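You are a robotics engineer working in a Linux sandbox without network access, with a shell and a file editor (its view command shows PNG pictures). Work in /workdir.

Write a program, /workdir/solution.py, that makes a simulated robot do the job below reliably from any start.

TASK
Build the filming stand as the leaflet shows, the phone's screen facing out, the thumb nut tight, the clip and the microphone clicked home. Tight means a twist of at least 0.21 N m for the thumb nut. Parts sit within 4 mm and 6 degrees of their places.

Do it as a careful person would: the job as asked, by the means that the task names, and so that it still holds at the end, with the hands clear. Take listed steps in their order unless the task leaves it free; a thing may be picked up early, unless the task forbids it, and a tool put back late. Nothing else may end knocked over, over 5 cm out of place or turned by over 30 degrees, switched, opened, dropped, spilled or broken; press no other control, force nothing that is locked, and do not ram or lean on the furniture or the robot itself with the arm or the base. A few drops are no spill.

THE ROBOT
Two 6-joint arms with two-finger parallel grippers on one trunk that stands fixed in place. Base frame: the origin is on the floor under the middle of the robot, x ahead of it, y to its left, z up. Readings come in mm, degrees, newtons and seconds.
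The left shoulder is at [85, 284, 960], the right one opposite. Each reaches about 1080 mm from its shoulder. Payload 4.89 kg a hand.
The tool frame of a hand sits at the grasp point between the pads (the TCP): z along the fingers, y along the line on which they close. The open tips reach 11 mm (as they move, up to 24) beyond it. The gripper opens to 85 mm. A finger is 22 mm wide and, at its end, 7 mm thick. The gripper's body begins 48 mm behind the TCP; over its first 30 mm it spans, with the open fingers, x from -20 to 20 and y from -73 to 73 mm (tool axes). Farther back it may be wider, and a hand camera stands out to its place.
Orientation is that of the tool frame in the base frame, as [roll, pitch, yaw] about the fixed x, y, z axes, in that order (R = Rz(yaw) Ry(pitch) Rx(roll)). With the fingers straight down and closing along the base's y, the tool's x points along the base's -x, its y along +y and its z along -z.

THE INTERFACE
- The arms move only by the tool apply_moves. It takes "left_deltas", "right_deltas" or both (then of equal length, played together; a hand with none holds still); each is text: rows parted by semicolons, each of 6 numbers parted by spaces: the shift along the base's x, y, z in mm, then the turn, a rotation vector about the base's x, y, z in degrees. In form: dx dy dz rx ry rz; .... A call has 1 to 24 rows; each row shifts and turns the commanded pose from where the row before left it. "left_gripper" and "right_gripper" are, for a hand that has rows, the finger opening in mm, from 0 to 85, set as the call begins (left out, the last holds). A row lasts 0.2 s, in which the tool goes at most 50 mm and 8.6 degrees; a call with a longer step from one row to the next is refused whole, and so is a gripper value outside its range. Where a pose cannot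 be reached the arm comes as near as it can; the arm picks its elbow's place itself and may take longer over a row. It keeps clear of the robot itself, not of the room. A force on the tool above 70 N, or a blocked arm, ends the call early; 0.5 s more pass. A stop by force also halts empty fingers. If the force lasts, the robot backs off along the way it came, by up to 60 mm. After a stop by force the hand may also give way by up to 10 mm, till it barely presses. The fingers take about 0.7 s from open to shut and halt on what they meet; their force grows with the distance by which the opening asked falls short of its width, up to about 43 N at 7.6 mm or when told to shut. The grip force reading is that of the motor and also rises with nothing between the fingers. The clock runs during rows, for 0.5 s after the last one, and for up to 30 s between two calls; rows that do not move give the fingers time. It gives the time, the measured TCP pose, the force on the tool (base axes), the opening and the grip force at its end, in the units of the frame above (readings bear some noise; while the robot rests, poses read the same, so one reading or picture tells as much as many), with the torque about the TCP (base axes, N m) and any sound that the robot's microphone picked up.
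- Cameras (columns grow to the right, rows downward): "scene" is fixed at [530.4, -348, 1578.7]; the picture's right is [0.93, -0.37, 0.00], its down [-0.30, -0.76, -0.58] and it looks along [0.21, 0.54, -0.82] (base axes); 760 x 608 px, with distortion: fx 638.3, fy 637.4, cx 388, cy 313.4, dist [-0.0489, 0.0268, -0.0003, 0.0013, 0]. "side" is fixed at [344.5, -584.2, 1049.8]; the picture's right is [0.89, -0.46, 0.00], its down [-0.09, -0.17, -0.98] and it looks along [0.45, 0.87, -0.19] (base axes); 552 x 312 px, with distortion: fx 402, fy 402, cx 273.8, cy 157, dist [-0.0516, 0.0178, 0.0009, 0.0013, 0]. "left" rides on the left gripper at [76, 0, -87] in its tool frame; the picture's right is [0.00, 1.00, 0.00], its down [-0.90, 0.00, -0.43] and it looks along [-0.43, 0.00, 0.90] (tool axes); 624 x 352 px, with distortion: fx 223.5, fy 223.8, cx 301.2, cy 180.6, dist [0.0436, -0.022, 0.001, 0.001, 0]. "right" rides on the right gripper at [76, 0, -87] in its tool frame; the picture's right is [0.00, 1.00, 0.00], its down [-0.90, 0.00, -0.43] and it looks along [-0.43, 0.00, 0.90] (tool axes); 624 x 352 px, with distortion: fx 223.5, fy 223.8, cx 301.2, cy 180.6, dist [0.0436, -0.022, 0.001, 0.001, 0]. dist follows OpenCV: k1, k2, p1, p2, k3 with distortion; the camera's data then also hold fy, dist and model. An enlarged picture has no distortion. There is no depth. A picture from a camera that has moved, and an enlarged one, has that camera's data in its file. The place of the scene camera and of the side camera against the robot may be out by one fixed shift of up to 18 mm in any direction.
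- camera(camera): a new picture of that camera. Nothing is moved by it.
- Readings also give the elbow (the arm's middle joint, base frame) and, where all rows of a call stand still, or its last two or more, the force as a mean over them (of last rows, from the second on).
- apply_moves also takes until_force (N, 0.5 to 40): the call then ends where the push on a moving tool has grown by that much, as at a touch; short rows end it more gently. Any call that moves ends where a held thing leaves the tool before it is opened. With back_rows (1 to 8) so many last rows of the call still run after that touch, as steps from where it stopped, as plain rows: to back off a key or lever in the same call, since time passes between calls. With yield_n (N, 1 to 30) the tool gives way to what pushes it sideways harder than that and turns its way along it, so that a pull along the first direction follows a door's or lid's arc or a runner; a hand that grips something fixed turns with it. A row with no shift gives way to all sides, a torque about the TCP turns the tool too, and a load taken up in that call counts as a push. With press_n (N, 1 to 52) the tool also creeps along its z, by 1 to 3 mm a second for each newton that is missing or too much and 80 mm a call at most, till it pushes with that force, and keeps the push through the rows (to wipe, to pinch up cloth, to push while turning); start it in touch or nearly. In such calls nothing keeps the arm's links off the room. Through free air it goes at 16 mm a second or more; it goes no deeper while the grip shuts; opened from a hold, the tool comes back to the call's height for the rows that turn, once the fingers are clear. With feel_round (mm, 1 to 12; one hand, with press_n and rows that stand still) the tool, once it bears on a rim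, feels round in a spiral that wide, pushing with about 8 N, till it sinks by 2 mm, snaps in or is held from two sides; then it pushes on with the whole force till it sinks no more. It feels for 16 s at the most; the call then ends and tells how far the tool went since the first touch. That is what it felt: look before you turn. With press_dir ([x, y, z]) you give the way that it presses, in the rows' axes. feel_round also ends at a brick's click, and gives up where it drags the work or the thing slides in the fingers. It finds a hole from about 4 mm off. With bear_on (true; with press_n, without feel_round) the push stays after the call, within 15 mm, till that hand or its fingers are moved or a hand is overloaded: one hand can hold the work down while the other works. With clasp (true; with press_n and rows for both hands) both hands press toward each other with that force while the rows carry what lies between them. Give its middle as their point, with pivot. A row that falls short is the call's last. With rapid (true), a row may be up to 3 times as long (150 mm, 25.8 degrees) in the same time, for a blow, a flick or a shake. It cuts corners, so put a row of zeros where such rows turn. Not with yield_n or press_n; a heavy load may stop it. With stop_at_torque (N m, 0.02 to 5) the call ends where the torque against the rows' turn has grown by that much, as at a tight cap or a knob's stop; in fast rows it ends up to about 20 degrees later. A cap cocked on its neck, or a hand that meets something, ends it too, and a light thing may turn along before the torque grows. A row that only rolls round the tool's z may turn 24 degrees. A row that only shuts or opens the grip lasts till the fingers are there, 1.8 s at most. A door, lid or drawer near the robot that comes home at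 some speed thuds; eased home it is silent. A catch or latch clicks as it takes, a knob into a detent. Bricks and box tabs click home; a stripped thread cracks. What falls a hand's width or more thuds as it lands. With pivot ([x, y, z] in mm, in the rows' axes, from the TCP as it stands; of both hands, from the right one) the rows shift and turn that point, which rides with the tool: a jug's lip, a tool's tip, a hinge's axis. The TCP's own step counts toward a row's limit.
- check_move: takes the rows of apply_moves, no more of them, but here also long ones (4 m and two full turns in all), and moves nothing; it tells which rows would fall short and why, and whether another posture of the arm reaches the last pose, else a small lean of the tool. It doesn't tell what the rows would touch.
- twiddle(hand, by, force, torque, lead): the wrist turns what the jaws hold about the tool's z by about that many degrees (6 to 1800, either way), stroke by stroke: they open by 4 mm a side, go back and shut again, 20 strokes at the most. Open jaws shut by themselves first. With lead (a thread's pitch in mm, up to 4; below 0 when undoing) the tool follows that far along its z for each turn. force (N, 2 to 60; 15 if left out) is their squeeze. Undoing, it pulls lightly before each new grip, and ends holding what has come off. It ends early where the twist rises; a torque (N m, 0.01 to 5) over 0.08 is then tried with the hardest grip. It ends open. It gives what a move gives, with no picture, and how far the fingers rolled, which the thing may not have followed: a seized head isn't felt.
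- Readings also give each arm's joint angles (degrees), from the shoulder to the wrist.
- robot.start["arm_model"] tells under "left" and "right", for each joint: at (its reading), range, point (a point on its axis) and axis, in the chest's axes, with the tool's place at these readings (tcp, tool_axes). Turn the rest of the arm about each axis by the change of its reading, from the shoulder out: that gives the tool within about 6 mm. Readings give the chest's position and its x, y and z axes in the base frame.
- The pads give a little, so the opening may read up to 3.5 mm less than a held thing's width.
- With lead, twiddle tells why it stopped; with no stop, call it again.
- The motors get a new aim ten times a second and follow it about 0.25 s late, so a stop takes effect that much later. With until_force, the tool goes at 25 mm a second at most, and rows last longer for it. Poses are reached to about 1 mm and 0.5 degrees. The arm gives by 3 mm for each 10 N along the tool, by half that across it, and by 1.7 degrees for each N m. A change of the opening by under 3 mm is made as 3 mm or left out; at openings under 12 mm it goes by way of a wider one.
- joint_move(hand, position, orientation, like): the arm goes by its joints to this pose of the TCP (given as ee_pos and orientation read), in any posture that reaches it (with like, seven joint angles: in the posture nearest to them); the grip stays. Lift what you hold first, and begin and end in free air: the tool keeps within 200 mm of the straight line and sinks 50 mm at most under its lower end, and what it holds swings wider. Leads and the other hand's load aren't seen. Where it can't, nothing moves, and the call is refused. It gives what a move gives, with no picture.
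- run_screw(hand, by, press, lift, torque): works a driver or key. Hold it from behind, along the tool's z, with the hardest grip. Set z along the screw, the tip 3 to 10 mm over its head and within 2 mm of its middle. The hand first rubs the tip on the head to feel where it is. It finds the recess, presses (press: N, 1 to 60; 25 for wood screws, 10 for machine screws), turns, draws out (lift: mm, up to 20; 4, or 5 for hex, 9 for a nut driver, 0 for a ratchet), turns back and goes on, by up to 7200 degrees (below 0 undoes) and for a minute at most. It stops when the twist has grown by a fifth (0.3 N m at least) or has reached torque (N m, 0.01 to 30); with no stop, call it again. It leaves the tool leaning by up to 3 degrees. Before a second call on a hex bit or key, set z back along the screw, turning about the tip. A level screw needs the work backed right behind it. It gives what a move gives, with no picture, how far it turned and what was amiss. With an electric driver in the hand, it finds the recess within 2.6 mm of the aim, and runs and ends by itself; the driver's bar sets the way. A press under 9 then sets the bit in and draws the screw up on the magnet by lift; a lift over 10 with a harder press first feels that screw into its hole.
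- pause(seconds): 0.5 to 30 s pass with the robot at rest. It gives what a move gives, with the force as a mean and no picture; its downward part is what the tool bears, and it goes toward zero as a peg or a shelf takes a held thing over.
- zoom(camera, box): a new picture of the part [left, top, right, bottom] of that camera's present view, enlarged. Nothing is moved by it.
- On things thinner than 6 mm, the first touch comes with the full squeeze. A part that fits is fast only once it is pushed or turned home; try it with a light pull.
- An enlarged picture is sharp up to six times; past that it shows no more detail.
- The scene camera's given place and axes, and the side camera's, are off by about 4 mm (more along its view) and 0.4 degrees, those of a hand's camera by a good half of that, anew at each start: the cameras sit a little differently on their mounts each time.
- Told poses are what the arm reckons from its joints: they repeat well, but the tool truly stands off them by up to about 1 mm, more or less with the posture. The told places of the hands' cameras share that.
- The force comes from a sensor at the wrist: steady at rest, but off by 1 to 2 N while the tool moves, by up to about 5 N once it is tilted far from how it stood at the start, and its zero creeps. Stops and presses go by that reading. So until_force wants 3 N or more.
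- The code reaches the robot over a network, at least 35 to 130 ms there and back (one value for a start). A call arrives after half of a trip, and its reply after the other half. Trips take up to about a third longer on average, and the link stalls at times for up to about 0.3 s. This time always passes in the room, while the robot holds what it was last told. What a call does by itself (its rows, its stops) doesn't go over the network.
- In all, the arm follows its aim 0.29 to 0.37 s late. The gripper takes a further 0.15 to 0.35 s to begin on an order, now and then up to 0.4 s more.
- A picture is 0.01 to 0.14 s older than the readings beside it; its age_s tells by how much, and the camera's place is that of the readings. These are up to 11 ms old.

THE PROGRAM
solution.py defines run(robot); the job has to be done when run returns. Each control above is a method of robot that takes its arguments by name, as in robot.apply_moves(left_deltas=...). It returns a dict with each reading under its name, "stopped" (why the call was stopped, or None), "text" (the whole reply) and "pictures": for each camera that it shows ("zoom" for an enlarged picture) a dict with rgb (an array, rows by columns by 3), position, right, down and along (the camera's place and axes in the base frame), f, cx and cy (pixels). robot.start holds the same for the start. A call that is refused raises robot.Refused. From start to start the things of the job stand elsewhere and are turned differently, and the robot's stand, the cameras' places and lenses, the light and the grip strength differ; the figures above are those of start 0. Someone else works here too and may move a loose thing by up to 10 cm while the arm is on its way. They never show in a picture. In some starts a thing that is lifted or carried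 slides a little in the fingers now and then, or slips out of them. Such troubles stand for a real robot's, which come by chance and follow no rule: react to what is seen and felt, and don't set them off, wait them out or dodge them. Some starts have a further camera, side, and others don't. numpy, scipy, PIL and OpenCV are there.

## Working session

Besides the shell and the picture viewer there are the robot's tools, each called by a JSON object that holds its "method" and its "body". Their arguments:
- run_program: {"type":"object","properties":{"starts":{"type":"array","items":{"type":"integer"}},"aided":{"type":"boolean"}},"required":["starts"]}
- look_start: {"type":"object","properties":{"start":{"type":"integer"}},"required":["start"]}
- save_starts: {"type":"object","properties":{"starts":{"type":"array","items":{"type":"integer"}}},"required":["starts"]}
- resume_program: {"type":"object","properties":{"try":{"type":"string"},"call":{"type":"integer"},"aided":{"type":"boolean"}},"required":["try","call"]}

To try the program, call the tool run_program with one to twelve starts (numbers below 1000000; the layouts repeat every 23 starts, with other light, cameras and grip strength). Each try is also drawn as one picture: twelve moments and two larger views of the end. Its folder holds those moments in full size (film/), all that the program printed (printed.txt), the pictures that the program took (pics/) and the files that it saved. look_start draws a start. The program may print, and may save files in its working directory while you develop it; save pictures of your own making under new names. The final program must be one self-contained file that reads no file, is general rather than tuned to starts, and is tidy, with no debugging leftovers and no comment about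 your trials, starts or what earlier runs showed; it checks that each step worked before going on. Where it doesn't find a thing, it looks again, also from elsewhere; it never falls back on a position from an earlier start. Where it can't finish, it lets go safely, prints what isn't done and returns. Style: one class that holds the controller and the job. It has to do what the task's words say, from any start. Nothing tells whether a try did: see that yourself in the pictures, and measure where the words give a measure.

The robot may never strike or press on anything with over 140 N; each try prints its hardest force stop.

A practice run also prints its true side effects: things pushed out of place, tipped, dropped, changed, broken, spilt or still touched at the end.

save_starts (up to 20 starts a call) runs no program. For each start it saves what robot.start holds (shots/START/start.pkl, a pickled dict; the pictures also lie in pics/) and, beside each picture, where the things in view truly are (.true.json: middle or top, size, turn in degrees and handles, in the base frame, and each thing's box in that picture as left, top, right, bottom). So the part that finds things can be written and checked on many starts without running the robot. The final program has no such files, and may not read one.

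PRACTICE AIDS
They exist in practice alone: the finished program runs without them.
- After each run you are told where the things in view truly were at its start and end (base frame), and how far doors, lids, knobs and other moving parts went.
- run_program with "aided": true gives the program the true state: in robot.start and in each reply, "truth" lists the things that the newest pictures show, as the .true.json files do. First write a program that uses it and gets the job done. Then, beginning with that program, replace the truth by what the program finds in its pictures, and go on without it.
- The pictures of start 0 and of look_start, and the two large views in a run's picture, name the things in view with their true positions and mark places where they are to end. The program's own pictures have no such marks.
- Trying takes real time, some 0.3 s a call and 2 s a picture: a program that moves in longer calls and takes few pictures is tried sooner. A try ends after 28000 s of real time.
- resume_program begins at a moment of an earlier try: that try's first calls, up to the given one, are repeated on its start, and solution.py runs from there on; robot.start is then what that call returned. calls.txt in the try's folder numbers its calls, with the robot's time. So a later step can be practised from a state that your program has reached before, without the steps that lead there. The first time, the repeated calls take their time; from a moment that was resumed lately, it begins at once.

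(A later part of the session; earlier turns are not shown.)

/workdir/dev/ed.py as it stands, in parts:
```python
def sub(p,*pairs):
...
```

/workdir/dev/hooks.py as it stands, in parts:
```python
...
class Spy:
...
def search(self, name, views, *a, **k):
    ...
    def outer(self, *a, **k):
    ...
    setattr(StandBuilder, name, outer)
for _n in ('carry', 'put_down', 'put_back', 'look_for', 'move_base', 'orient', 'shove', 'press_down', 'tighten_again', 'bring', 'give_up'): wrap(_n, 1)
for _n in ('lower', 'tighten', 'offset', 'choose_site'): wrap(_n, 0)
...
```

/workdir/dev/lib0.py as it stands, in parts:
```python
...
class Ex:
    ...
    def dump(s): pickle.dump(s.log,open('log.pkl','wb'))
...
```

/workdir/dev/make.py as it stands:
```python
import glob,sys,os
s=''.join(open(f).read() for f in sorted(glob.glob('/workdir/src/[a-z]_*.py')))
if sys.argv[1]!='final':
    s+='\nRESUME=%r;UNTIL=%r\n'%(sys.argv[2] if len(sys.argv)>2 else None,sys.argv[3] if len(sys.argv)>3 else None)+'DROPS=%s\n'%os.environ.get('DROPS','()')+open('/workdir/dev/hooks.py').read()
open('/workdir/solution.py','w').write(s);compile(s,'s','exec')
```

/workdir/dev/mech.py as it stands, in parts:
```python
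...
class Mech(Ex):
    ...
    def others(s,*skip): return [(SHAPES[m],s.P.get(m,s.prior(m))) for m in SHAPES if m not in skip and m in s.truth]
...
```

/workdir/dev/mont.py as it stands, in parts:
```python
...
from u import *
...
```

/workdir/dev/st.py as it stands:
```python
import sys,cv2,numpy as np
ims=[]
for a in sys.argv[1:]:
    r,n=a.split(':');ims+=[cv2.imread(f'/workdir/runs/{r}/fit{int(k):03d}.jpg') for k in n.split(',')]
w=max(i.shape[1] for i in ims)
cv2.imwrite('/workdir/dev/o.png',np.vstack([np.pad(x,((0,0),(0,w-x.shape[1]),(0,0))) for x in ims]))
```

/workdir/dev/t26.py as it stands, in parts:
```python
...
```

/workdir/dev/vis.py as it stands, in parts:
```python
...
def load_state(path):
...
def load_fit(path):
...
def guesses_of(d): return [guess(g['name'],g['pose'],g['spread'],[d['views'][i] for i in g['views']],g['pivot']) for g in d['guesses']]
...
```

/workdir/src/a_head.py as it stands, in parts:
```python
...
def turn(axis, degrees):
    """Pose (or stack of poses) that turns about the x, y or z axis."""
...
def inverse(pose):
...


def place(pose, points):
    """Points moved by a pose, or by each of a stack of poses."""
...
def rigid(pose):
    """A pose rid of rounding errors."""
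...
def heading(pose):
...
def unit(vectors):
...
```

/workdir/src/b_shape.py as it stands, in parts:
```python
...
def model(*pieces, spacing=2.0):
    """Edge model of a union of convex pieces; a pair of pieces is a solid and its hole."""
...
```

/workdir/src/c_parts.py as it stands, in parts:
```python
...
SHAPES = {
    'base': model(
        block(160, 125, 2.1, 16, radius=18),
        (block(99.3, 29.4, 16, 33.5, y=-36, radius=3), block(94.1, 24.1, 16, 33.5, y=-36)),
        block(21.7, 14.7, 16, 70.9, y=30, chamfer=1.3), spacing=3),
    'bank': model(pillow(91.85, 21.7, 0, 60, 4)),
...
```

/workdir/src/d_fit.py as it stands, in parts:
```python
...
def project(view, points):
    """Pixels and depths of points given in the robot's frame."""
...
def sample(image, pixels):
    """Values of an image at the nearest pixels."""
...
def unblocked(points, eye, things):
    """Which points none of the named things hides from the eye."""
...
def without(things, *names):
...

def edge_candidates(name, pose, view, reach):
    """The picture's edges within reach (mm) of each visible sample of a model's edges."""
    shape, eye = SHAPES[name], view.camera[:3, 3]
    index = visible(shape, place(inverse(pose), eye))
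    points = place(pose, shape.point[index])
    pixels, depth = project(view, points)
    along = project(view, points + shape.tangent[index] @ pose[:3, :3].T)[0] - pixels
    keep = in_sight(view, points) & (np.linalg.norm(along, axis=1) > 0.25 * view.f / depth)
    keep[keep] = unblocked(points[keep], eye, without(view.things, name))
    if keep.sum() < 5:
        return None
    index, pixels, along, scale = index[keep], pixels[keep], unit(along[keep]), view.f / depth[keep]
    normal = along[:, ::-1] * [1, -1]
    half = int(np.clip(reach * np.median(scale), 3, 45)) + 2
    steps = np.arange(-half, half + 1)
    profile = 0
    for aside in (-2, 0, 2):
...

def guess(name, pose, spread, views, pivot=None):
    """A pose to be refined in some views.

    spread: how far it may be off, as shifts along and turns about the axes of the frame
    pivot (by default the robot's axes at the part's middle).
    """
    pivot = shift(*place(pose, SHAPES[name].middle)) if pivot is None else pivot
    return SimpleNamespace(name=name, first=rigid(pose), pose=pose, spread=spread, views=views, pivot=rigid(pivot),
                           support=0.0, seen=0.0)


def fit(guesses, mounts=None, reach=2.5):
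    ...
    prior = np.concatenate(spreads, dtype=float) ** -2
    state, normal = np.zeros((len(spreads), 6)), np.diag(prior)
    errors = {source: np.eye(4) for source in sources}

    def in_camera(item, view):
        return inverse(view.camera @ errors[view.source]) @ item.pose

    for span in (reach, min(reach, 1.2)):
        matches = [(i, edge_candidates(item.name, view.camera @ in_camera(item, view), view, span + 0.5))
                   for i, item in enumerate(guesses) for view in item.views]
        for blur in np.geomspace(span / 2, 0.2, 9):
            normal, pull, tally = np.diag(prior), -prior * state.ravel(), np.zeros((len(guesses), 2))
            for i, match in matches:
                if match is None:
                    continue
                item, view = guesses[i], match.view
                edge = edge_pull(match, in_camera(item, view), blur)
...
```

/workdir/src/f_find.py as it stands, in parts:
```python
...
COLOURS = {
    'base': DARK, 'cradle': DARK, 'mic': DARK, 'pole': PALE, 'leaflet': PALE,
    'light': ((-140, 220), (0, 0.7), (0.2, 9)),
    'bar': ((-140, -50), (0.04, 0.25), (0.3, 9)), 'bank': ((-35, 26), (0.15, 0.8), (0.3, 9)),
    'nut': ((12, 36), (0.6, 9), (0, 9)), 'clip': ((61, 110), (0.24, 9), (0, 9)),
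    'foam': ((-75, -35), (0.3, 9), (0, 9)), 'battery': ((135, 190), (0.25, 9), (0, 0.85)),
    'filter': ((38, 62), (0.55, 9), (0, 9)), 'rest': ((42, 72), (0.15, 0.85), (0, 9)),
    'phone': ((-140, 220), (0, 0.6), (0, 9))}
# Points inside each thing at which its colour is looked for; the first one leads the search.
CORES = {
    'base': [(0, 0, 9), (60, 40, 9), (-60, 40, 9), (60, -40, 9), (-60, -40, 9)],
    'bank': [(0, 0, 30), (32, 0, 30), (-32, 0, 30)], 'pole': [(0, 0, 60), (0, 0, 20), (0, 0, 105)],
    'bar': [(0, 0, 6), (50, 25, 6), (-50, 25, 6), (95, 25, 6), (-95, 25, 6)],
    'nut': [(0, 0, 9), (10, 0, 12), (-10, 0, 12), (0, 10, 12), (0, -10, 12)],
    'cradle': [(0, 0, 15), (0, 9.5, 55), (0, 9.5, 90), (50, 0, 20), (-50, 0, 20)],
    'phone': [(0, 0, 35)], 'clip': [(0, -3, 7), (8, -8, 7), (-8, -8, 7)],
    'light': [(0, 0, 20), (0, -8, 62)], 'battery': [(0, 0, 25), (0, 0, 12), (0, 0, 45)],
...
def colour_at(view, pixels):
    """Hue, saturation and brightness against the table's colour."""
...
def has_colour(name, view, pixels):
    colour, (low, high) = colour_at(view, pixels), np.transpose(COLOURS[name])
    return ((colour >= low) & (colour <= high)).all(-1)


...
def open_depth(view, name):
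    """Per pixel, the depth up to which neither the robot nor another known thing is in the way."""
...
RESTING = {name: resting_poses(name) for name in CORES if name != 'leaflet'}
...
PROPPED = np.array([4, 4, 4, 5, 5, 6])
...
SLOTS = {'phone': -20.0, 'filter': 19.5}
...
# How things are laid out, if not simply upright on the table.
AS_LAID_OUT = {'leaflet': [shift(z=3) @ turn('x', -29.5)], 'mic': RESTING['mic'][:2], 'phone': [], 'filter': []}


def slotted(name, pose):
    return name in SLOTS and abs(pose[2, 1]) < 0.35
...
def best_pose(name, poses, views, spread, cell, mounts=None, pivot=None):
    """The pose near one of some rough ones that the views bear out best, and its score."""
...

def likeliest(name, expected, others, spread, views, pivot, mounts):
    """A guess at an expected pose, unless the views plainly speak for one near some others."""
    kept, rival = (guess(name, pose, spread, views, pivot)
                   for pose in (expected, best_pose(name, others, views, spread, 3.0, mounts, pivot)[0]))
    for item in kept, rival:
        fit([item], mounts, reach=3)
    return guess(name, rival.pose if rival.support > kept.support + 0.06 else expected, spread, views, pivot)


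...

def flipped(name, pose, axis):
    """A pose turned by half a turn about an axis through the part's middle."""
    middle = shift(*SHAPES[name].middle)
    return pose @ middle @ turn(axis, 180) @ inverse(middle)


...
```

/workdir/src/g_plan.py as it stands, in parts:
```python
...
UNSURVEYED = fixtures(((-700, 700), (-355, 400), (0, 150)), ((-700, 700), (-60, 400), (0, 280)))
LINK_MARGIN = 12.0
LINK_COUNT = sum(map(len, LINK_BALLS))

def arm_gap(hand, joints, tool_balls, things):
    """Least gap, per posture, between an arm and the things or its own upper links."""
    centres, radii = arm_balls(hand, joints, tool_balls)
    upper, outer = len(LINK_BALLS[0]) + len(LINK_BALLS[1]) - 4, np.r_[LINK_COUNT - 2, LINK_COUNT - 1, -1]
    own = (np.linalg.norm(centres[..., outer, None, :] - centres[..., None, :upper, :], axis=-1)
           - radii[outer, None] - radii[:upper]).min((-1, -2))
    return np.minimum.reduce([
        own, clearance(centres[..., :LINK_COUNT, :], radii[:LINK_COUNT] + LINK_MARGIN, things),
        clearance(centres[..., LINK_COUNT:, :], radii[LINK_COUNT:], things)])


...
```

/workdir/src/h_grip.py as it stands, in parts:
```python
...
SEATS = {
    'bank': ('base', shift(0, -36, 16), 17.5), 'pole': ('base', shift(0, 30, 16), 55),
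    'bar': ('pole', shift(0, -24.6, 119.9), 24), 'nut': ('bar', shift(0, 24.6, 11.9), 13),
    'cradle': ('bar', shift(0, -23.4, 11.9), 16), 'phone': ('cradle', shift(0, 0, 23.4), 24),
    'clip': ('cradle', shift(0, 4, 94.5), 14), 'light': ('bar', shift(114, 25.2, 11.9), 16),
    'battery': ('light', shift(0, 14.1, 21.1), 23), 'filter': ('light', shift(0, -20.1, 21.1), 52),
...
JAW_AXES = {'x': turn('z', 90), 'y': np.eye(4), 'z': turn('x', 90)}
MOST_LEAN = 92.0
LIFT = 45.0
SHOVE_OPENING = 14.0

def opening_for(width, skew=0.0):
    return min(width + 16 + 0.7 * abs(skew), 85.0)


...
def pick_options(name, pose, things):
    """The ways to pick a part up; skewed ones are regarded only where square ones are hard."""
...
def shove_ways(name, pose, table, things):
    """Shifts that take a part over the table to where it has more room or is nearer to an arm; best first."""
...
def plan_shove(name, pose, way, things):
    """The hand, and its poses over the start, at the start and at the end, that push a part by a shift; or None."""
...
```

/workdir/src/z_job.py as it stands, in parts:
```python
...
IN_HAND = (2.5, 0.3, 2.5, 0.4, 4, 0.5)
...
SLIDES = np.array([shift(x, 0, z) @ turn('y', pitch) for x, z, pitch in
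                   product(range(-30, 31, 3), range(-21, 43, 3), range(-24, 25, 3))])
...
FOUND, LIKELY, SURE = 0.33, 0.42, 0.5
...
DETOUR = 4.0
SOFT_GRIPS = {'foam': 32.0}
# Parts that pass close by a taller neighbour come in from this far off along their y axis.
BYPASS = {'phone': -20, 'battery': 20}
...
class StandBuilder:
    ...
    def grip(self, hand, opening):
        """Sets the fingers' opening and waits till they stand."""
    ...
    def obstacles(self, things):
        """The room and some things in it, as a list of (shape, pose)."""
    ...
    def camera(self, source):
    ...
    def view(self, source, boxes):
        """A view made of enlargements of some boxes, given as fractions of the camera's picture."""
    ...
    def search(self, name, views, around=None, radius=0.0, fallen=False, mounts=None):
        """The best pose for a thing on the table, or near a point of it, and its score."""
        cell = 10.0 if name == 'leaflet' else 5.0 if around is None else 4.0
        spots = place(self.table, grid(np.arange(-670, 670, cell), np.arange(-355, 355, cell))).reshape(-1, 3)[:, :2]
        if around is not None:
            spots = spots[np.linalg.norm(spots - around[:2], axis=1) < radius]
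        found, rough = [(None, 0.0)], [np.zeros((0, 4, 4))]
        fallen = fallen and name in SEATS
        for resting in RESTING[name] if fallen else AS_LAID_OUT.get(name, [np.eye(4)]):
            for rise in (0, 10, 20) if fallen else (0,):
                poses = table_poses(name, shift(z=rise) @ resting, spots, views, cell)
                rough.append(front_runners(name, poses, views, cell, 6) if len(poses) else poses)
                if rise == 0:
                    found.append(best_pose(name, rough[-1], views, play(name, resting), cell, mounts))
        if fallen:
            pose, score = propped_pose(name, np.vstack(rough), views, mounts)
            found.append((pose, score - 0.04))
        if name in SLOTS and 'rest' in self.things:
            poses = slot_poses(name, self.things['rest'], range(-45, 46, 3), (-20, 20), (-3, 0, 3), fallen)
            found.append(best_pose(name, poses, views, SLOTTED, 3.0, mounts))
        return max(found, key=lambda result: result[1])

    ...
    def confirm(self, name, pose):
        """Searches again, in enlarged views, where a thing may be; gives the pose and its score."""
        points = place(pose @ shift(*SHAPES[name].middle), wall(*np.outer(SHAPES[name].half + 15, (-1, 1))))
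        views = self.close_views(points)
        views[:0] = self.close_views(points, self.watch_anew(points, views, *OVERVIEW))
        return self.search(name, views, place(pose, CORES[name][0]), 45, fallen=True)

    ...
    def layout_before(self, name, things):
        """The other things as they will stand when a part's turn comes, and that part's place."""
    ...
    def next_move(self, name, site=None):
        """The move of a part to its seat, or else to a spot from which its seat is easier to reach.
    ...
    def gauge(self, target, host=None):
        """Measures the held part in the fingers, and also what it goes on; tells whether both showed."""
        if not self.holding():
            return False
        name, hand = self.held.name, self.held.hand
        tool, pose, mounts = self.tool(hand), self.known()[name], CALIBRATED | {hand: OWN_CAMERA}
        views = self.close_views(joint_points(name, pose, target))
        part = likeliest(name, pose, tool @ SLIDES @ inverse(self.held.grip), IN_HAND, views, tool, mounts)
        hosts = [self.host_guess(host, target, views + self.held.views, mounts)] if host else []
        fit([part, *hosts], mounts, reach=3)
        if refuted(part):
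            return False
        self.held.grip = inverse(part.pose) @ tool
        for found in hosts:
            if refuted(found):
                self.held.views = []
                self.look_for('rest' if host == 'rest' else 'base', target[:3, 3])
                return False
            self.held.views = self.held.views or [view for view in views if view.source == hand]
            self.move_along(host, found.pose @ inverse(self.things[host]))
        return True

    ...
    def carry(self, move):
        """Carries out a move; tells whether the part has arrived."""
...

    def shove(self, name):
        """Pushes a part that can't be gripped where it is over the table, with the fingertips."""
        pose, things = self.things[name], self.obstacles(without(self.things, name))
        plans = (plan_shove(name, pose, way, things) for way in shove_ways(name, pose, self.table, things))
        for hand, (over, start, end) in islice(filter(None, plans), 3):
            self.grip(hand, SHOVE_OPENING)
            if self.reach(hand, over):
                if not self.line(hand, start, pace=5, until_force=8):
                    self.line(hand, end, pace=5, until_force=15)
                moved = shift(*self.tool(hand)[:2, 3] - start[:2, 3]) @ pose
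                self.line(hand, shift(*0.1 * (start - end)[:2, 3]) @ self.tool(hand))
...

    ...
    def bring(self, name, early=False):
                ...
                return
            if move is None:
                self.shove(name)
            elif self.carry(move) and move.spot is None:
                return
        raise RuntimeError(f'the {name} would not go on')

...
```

```bash
cd /workdir/dev; cat > t29.py <<'E'
from vis import *
b=load_state('022_start23/state_bar_222.pkl')
print({n:p[:3,3].round().tolist() for n,p in b.things.items()},heading(b.things['base']))
later,seat=b.layout_before('nut',b.things);now=b.obstacles(without(b.things,'nut'));here=b.things['nut']
print('later',pick_options('nut',here,later).cost.min(1),'now',pick_options('nut',here,now).cost.min(1),'free',pick_options('nut',here,b.obstacles({})).cost.min(1))
for n in without(b.things,'nut'):
    print(n,pick_options('nut',here,b.obstacles(without(b.things,'nut',n))).cost.min(1),end=' | ')
pose,things=here,now
W=shove_ways('nut',pose,b.table,things);print(len(W))
print([(w.round(),p[0]) for w in W for p in [plan_shove('nut',pose,w,things)] if p][:3])
print(place(inverse(b.table),here[:3,3]),place(inverse(b.things['base']),here[:3,3]),place(inverse(b.things['leaflet']),here[:3,3]))
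E
OMP_NUM_THREADS=1 python t29.py; ls ../runs/022_start23/film | head -20
```

```text
{'leaflet': [1040.0, 150.0, 744.0], 'bar': [774.0, 232.0, 740.0], 'rest': [820.0, -154.0, 740.0], 'phone': [799.0, -158.0, 746.0], 'filter': [839.0, -151.0, 745.0], 'cradle': [896.0, 12.0, 740.0], 'battery': [673.0, 560.0, 740.0], 'foam': [662.0, 131.0, 740.0], 'clip': [671.0, 17.0, 740.0], 'mic': [919.0, 313.0, 754.0], 'light': [825.0, 354.0, 740.0], 'base': [769.0, 91.0, 739.0], 'bank': [805.0, 94.0, 755.0], 'pole': [739.0, 88.0, 755.0], 'nut': [924.0, 43.0, 740.0]} 94.79740634006012
later [inf inf] now [inf inf] free [0.2  0.52]
leaflet [inf inf] | bar [inf inf] | rest [inf inf] | phone [inf inf] | filter [inf inf] | cradle [0.2  0.52] | battery [inf inf] | foam [inf inf] | clip [inf inf] | mic [inf inf] | light [inf inf] | base [inf inf] | bank [inf inf] | pole [inf inf] | 26
[]
[-78.55 -36.33  -0.16] [ -60.73 -149.84    0.74] [119.59 -87.04 -56.38]
00_0s.png
01_96s.png
02_173s.png
03_274s.png
04_425s.png
05_688s.png
06_977s.png
07_1286s.png
08_1599s.png
09_1969s.png
10_2425s.png
11_2835s.png
```

```bash
cd /workdir/dev; cat > t30.py <<'E'
from vis import *
import collections
C=collections.defaultdict(list)
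pts=np.array([(0,0,35),(50,0,35),(-50,0,25),(25,0,55),(-25,0,55)],float)
for r in sorted(glob.glob('/workdir/runs/019*')+glob.glob('/workdir/runs/02*')):
    for l in open(r+'/log.txt'):
        w=l.split()
        if len(w)>6 and w[3].startswith('fit') and w[4]=='phone' and float(w[7].split('/')[0])>0.5:
            d=load_fit(r+'/fit%03d.pkl'%int(w[3][3:]));g=[g for g in guesses_of(d) if g.name=='phone'][0]
            for v in g.views:
                px,dep=project(v,place(g.first,pts));ok=dep<sample(open_depth(v,'phone'),px)
                f=-unit(place(inverse(g.first),v.camera[:3,3])-SHAPES['phone'].middle)[1]
                C[(int(np.clip(f//0.25,-3,2)))]+=list(colour_at(v,px)[ok])
for k in sorted(C):
    a=np.array(C[k]);print(k,len(a));print(np.percentile(a,(2,10,50,90,98),axis=0).T)
pickle.dump(dict(C),open('/tmp/pc.pkl','wb'))
a=np.vstack([np.array(c) for c in C.values()])
for B in (0.5,0.6,0.7):
    ok=(a[:,2]<B)&(a[:,1]<0.35)|((a[:,0]<-90)&(a[:,1]>0.2));print(B,ok.mean())
E
OMP_NUM_THREADS=1 python t30.py
```

```text
-3 147
[[-138.47 -130.42 -117.42   41.03  214.52]
 [   0.03    0.06    0.31    0.46    0.55]
 [   0.19    0.28    0.58    1.12    1.6 ]]
-2 46
[[-123.5  -120.03 -113.39  -47.19   47.19]
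 [   0.03    0.1     0.2     0.34    0.36]
 [   0.11    0.26    0.43    0.55    0.6 ]]
-1 292
[[-121.28 -119.12 -116.82 -112.24  -33.05]
 [   0.09    0.24    0.37    0.45    0.49]
 [   0.11    0.23    0.78    1.15    1.26]]
0 121
[[-121.33 -119.2  -116.21   58.88   65.  ]
 [   0.06    0.15    0.37    0.58    0.65]
 [   0.16    0.2     0.64    1.09    1.19]]
1 66
[[  5.68  33.34  56.48 144.88 194.67]
 [  0.01   0.05   0.1    0.35   0.56]
 [  0.1    0.18   0.32   0.46   0.52]]
2 98
[[-86.5   14.39  50.48  77.7  136.22]
 [  0.01   0.03   0.09   0.23   0.3 ]
 [  0.02   0.03   0.11   0.23   0.25]]
0.5 0.8987012987012987
0.6 0.9155844155844156
0.7 0.9207792207792208
```

```bash
cd /workdir/dev; OMP_NUM_THREADS=1 python t26.py 022_start24:70,74,76
```

```text
022_start24 70 filter 0.32 (array([-7.1, -1.2,  0.2]), 'lean 79/74') 1s ['right', 'right']
022_start24 74 filter 0.31 (array([ 1. , -0.5, -2. ]), 'lean 104/74') 1s ['right', 'left', 'right']
022_start24 76 filter 0.47 (array([-122.1,   27.1,  -14.5]), 'lean 91/74') 1s ['right', 'left', 'right']
```

View /workdir/dev/o.png

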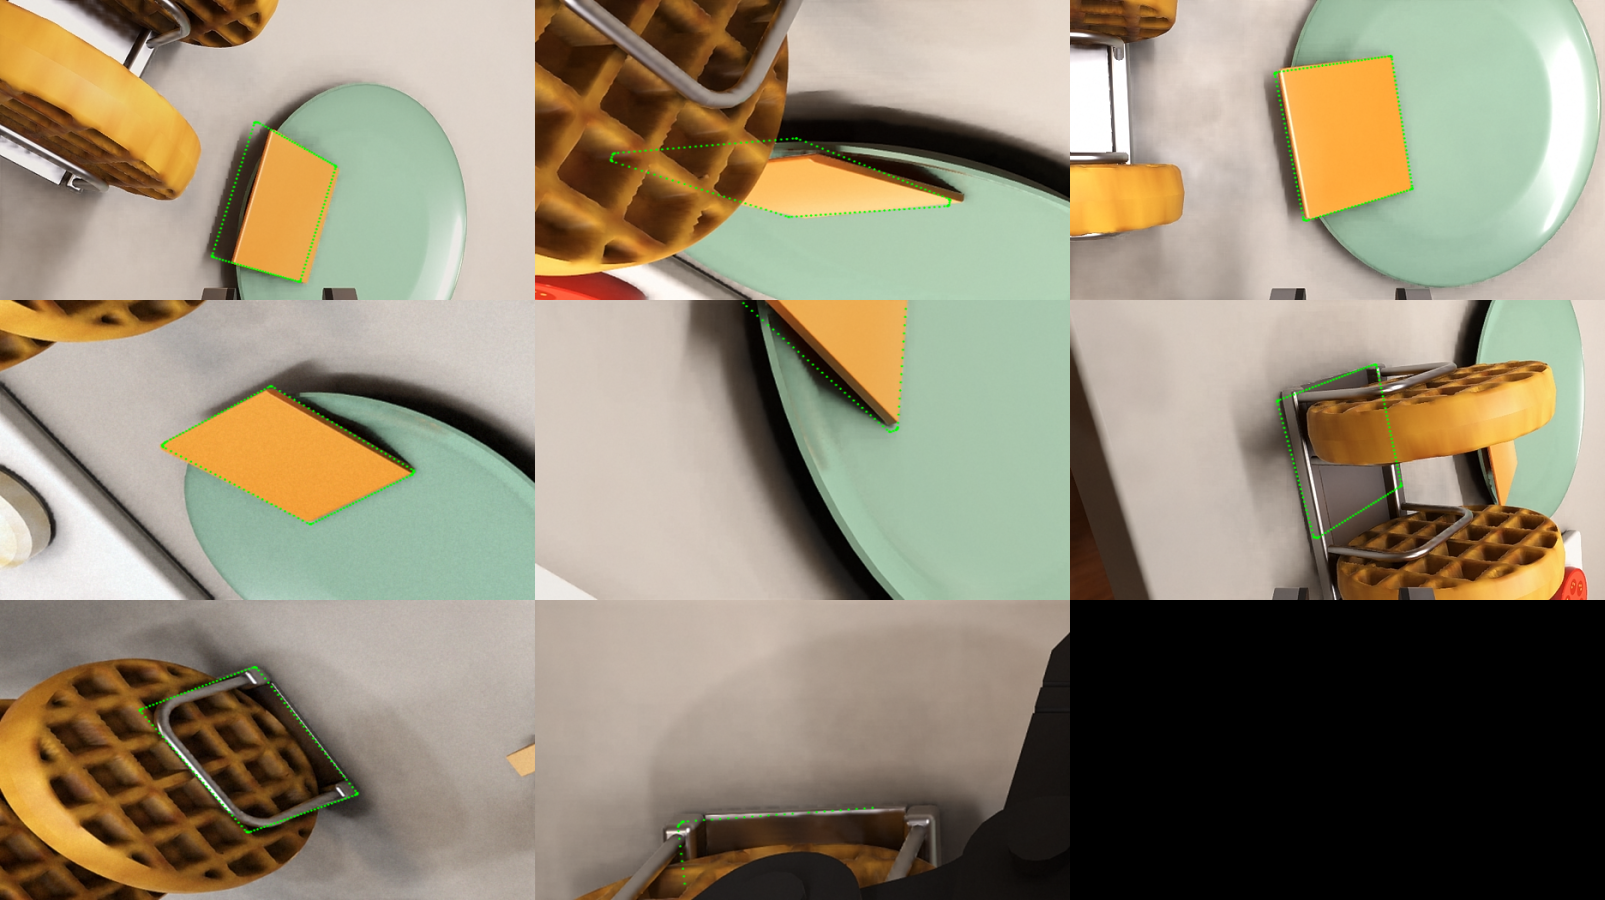

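```bash
cd /workdir/dev; cat ed.py; cp -r ../src /tmp/src_ctx6; python - <<'E'
from ed import *
sub('d_fit',
('''def edge_candidates(name, pose, view, reach):
    """The picture's edges within reach (mm) of each visible sample of a model's edges."""
    shape, eye = SHAPES[name], view.camera[:3, 3]''',
'''def edge_candidates(item, pose, view, reach):
    """The picture's edges within reach (mm) of each visible sample of a guess's edges."""
    shape, eye = item.shape, view.camera[:3, 3]'''),
("unblocked(points[keep], eye, without(view.things, name))","unblocked(points[keep], eye, without(view.things, item.name))"),
("def guess(name, pose, spread, views, pivot=None):","def guess(name, pose, spread, views, pivot=None, shape=None):"),
('''    return SimpleNamespace(name=name, first=rigid(pose), pose=pose, spread=spread, views=views, pivot=rigid(pivot),
                           support=0.0, seen=0.0)''',
'''    return SimpleNamespace(name=name, shape=shape or SHAPES[name], first=rigid(pose), pose=pose, spread=spread,
                           views=views, pivot=rigid(pivot), support=0.0, seen=0.0)'''),
("edge_candidates(item.name, view.camera","edge_candidates(item, view.camera"))
sub('f_find',
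("""    'phone': ((-140, 220), (0, 0.6), (0, 9))}""","""    'phone': [((-140, 220), (0, 0.35), (0, 0.58)), ((-140, -90), (0.2, 0.8), (0, 9))]}"""),
("""    'phone': [(0, 0, 35)], 'clip':""","""    'phone': [(0, 0, 35), (45, 0, 45), (-45, 0, 25)], 'clip':"""),
("""    colour, (low, high) = colour_at(view, pixels), np.transpose(COLOURS[name])
    return ((colour >= low) & (colour <= high)).all(-1)""",
"""    colour, ranges = colour_at(view, pixels)[..., None, :], np.reshape(COLOURS[name], (-1, 3, 2))
    return ((colour >= ranges[..., 0]) & (colour <= ranges[..., 1])).all(-1).any(-1)"""),
('''def likeliest(name, expected, others, spread, views, pivot, mounts):
    """A guess at an expected pose, unless the views plainly speak for one near some others."""
    kept, rival = (guess(name, pose, spread, views, pivot)''',
'''def likeliest(name, expected, others, spread, views, pivot, mounts, shape=None):
    """A guess at an expected pose, unless the views plainly speak for one near some others."""
    kept, rival = (guess(name, pose, spread, views, pivot, shape)'''),
("""    return guess(name, rival.pose if rival.support > kept.support + 0.06 else expected, spread, views, pivot)""",
"""    plain = rival.support > kept.support + 0.04 + 6 / (kept.seen + 10)
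    return guess(name, rival.pose if plain else expected, spread, views, pivot, shape)"""))
sub('g_plan',
("""    own = (np.linalg.norm(centres[..., outer, None, :] - centres[..., None, :upper, :], axis=-1)
           - radii[outer, None] - radii[:upper]).min((-1, -2))""",
"""    own = (np.linalg.norm(centres[..., outer, None, :] - centres[..., None, :upper, :], axis=-1)
           - radii[outer, None] - radii[:upper] - SHOULDER_MARGIN * (np.arange(upper) < 3)).min((-1, -2))"""),
("LINK_MARGIN = 12.0\n","LINK_MARGIN, SHOULDER_MARGIN = 12.0, 50.0\n"))
sub('h_grip',
("""def opening_for(width, skew=0.0):""",'''def gripped_shape(name, closing):
    """The model of a part between fingers that close along a direction of it."""
    corners = SHAPES[name].corners
    return model(corners - 0.08 * np.outer(corners @ closing, closing)) if name in SOFT_GRIPS else SHAPES[name]


def opening_for(width, skew=0.0):'''),
("MOST_LEAN = 92.0\n","# Openings with which soft parts are held.\nSOFT_GRIPS = {'foam': 32.0}\nMOST_LEAN = 92.0\n"))
sub('z_job',
("SOFT_GRIPS = {'foam': 32.0}\n",""),
("""        for resting in RESTING[name] if fallen else AS_LAID_OUT.get(name, [np.eye(4)]):""",
"""        for resting in RESTING[name] + ON_EDGE.get(name, []) if fallen else AS_LAID_OUT.get(name, [np.eye(4)]):"""),
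("""        return self.search(name, views, place(pose, CORES[name][0]), 45, fallen=True)""",
"""        pose, score = self.search(name, views, place(pose, CORES[name][0]), 45, fallen=True)
        return pose, score if len(views) > 1 else 0.7 * score"""),
("""        part = likeliest(name, pose, tool @ SLIDES @ inverse(self.held.grip), IN_HAND, views, tool, mounts)""",
"""        part = likeliest(name, pose, tool @ SLIDES @ inverse(self.held.grip), IN_HAND, views, tool, mounts,
                         gripped_shape(name, self.held.grip[:3, 1]))"""),
('''    def shove(self, name):''','''    def make_room(self, name):
        """Moves a loose neighbour that keeps the hands from a part; tells whether there was one."""
        here = self.things[name]
        for other, pose in without(self.things, name, *self.mounted, *SLOTS).items():
            if other in SEATS and np.linalg.norm(pose[:3, 3] - here[:3, 3]) < 200:
                options = pick_options(name, here, self.obstacles(without(self.things, name, other)))
                move = np.isfinite(options.cost.min()) and self.next_move(other, self.things['base'])
                if move:
                    self.carry(move)
                    return True
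        return False

    def shove(self, name):'''),
("""            if move is None:
                self.shove(name)
""","""            if move is None:
                if not self.make_room(name):
                    self.shove(name)
"""))
sub('f_find',("'phone': [], 'filter': []}\n","'phone': [], 'filter': []}\n# Shaky ways to stand in which a part may be left by a fall.\nON_EDGE = {'phone': [np.eye(4)]}\n"))
E
sed -i "s/'look_for', 'move_base',/'look_for', 'make_room', 'move_base',/" hooks.py
OMP_NUM_THREADS=1 python t26.py 022_start33:25,26,30,44 022_start23:28,29,31 022_start24:34,35; cat t16.py
```

```text
def sub(p,*pairs):
    p='/workdir/src/'+p+'.py' if '/' not in p else p
    s=open(p).read()
    for a,b in pairs:
        assert s.count(a)==1,(a,s.count(a)); s=s.replace(a,b)
    open(p,'w').write(s)
def swap(p,start,end,new):
    p='/workdir/src/'+p+'.py';s=open(p).read()
    i=s.index(start);j=s.index(end,i);open(p,'w').write(s[:i]+new+s[j:])
022_start33 25 phone 0.58 (array([-3.4,  6. ,  0.3]), 'lean 1/0') 13s ['right', 'right', 'scene']
022_start33 26 phone 0.67 (array([ 1. , -0.7,  0.6]), 'lean 0/0') 3s ['right', 'right', 'scene']
022_start33 30 phone 0.36 (array([-298.3, -384.5,  -14.3]), 'lean 68/0') 1s ['right']
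022_start33 44 phone 0.42 (array([539.2,  33.7, -25.4]), 'lean 89/0') 2s ['right', 'left', 'scene']
022_start23 28 phone 0.64 (array([0.3, 0.7, 1.4]), 'lean 1/0') 15s ['right', 'right', 'scene']
022_start23 29 phone 0.70 (array([0.5, 0.9, 1.8]), 'lean 0/0') 3s ['right', 'left', 'right', 'scene']
022_start23 31 phone 0.55 (array([377.7, 107.7, -20. ]), 'lean 78/0') 4s ['right', 'left', 'right', 'scene']
022_start24 34 phone 0.53 (array([-0.3,  0.7,  1.1]), 'lean 109/74') 16s ['right', 'right', 'scene']
022_start24 35 phone 0.59 (array([-0.9, -0.2, -0.6]), 'lean 106/74') 4s ['right', 'left', 'right', 'scene']
from vis import *
import resource
_s=StandBuilder.search
def s(self,name,*a,**k):
    r=_s(self,name,*a,**k);S.setdefault(name,[]).append(r[1]);return r
StandBuilder.search=s
for run in sys.argv[1:]:
    b,V,T=survey(run);S={};t=time.time();b.take_stock(V);T={SHORT.get(k,k):v for k,v in T.items()};T['rest']=T.get('slotted wooden rest',T.get('rest'))
    o=[]
    for n in SEARCH_ORDER[1:]:
        e=np.linalg.norm(place(b.things[n],SHAPES[n].middle)-T[n]['centre']) if n in b.things and T.get(n) else -1
        if e>2.8 or e<0 or min(S[n])<0.55: o.append('%s %s e%.0f'%(n,'>'.join('%.2f'%x for x in S[n]),e))
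    print(run,'%.0fs'%(time.time()-t),resource.getrusage(0).ru_maxrss//1000,'; '.join(o),flush=True)
```

```bash
cd /workdir/dev; python - <<'E'
from ed import *
sub('f_find',('''def flipped(name, pose, axis):
    """A pose turned by half a turn about an axis through the part's middle."""''','''def flipped(name, pose, axis, angle=180):
    """A pose turned about an axis through the part's middle."""'''),("turn(axis, 180) @ inverse(middle)","turn(axis, angle) @ inverse(middle)"))
sub('z_job',("""        return pose, score if len(views) > 1 else 0.7 * score""",
"""        if name == 'filter' and score > FOUND:
            # It is nearly square.
            pose, score = best_pose(name, flipped(name, pose, 'y', np.array([0, 90])), views, PROPPED, 3.0)
        return pose, score if len(views) > 1 else 0.7 * score"""))
E
python st.py 021_start5:2,3 021_start8:2; (OMP_NUM_THREADS=1 python t16.py 021_start10 021_start4 022_start25 > /tmp/a.txt &  OMP_NUM_THREADS=1 python t16.py 021_start6 021_start8 022_start26 > /tmp/b.txt; wait); cat /tmp/a.txt /tmp/b.txt
```

```text
021_start10 84s 594 bar 0.55>0.65 e1; rest 0.29>0.53 e1; phone 0.00>0.63 e1; filter 0.00>0.58 e0; bank 0.48>0.66 e1; cradle 0.46>0.63 e1; nut 0.52>0.72 e1; clip 0.50>0.61 e1; light 0.54>0.55 e1
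021_start4 64s 605 rest 0.45>0.60 e1; phone 0.47>0.54 e1; filter 0.42>0.50 e9; bank 0.54>0.59 e1
022_start25 52s 606 rest 0.36>0.64 e0; phone 0.38>0.62 e1; filter 0.48>0.63 e1; bank 0.54>0.62 e0; pole 0.55>0.55 e0
021_start6 73s 562 rest 0.43>0.60 e1; phone 0.46>0.47 e1; filter 0.55>0.56 e2; clip 0.55>0.58 e1
021_start8 58s 628 rest 0.46>0.61 e1
022_start26 74s 628 rest 0.41>0.54 e0; phone 0.41>0.53 e1; filter 0.44>0.53 e1; bank 0.55>0.59 e1; cradle 0.49>0.61 e1
```

View /workdir/dev/o.png

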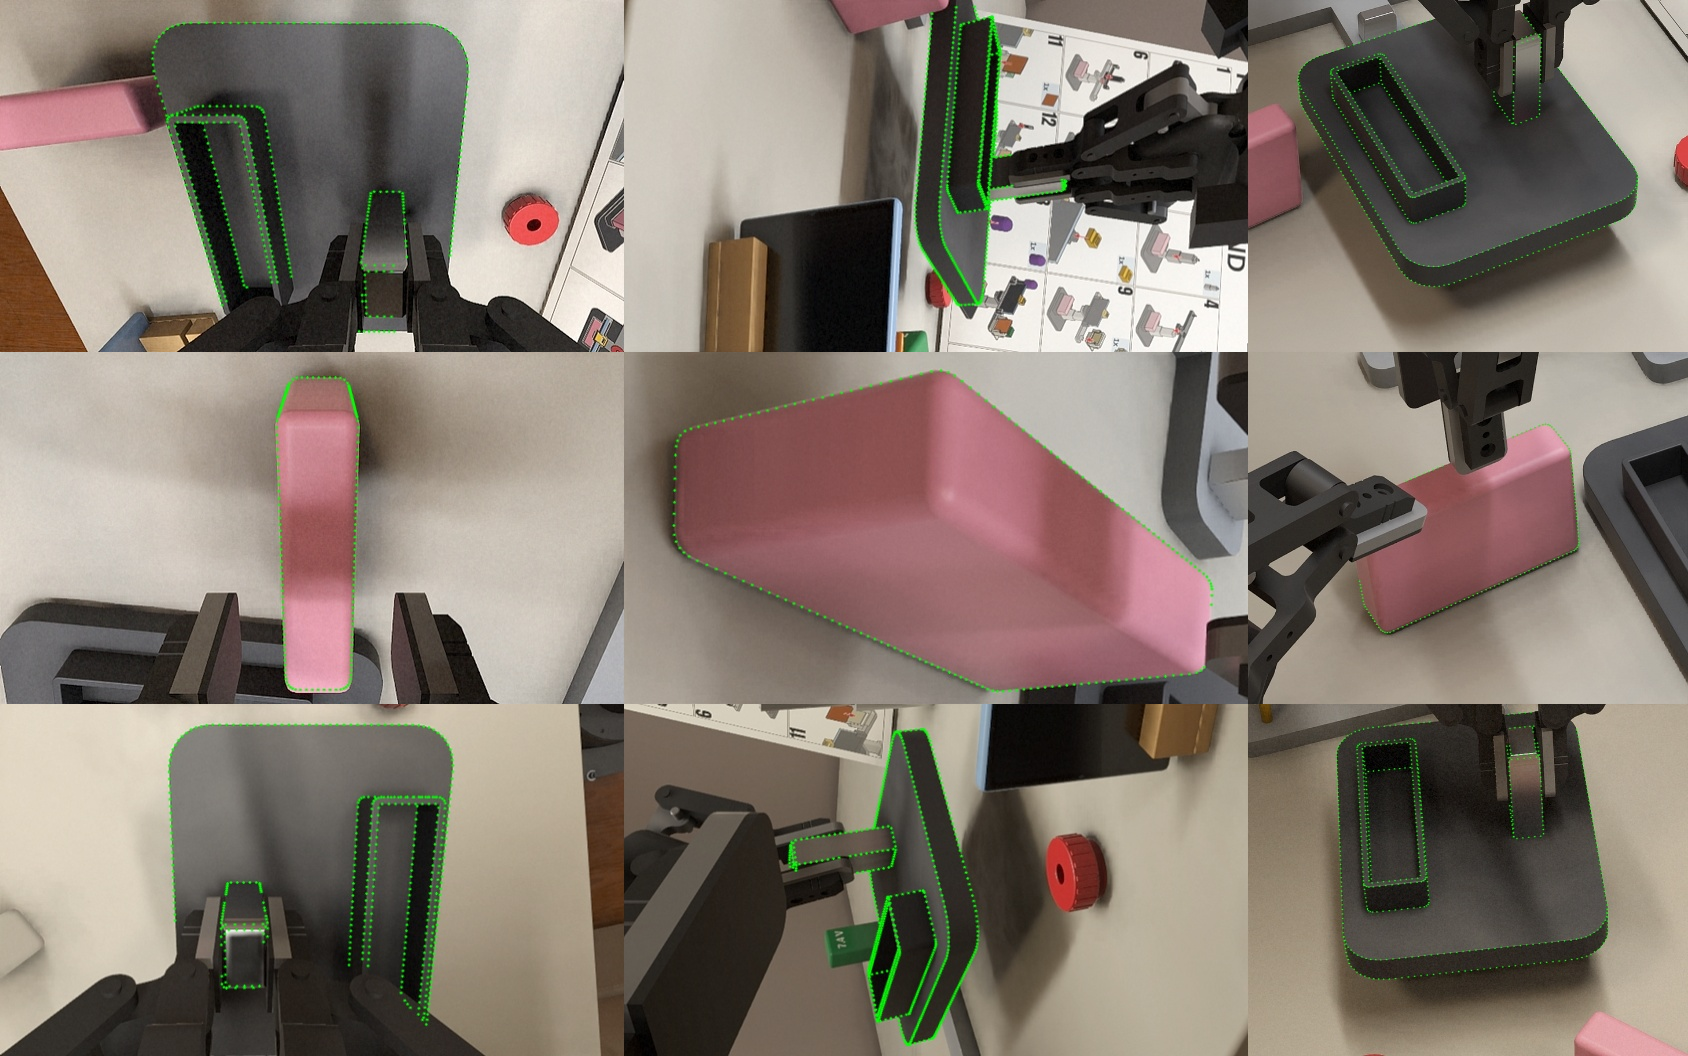

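```bash
cd /workdir; python dev/make.py dev; grep -n "^DROPS" solution.py
```

```text
2324:DROPS=()
```

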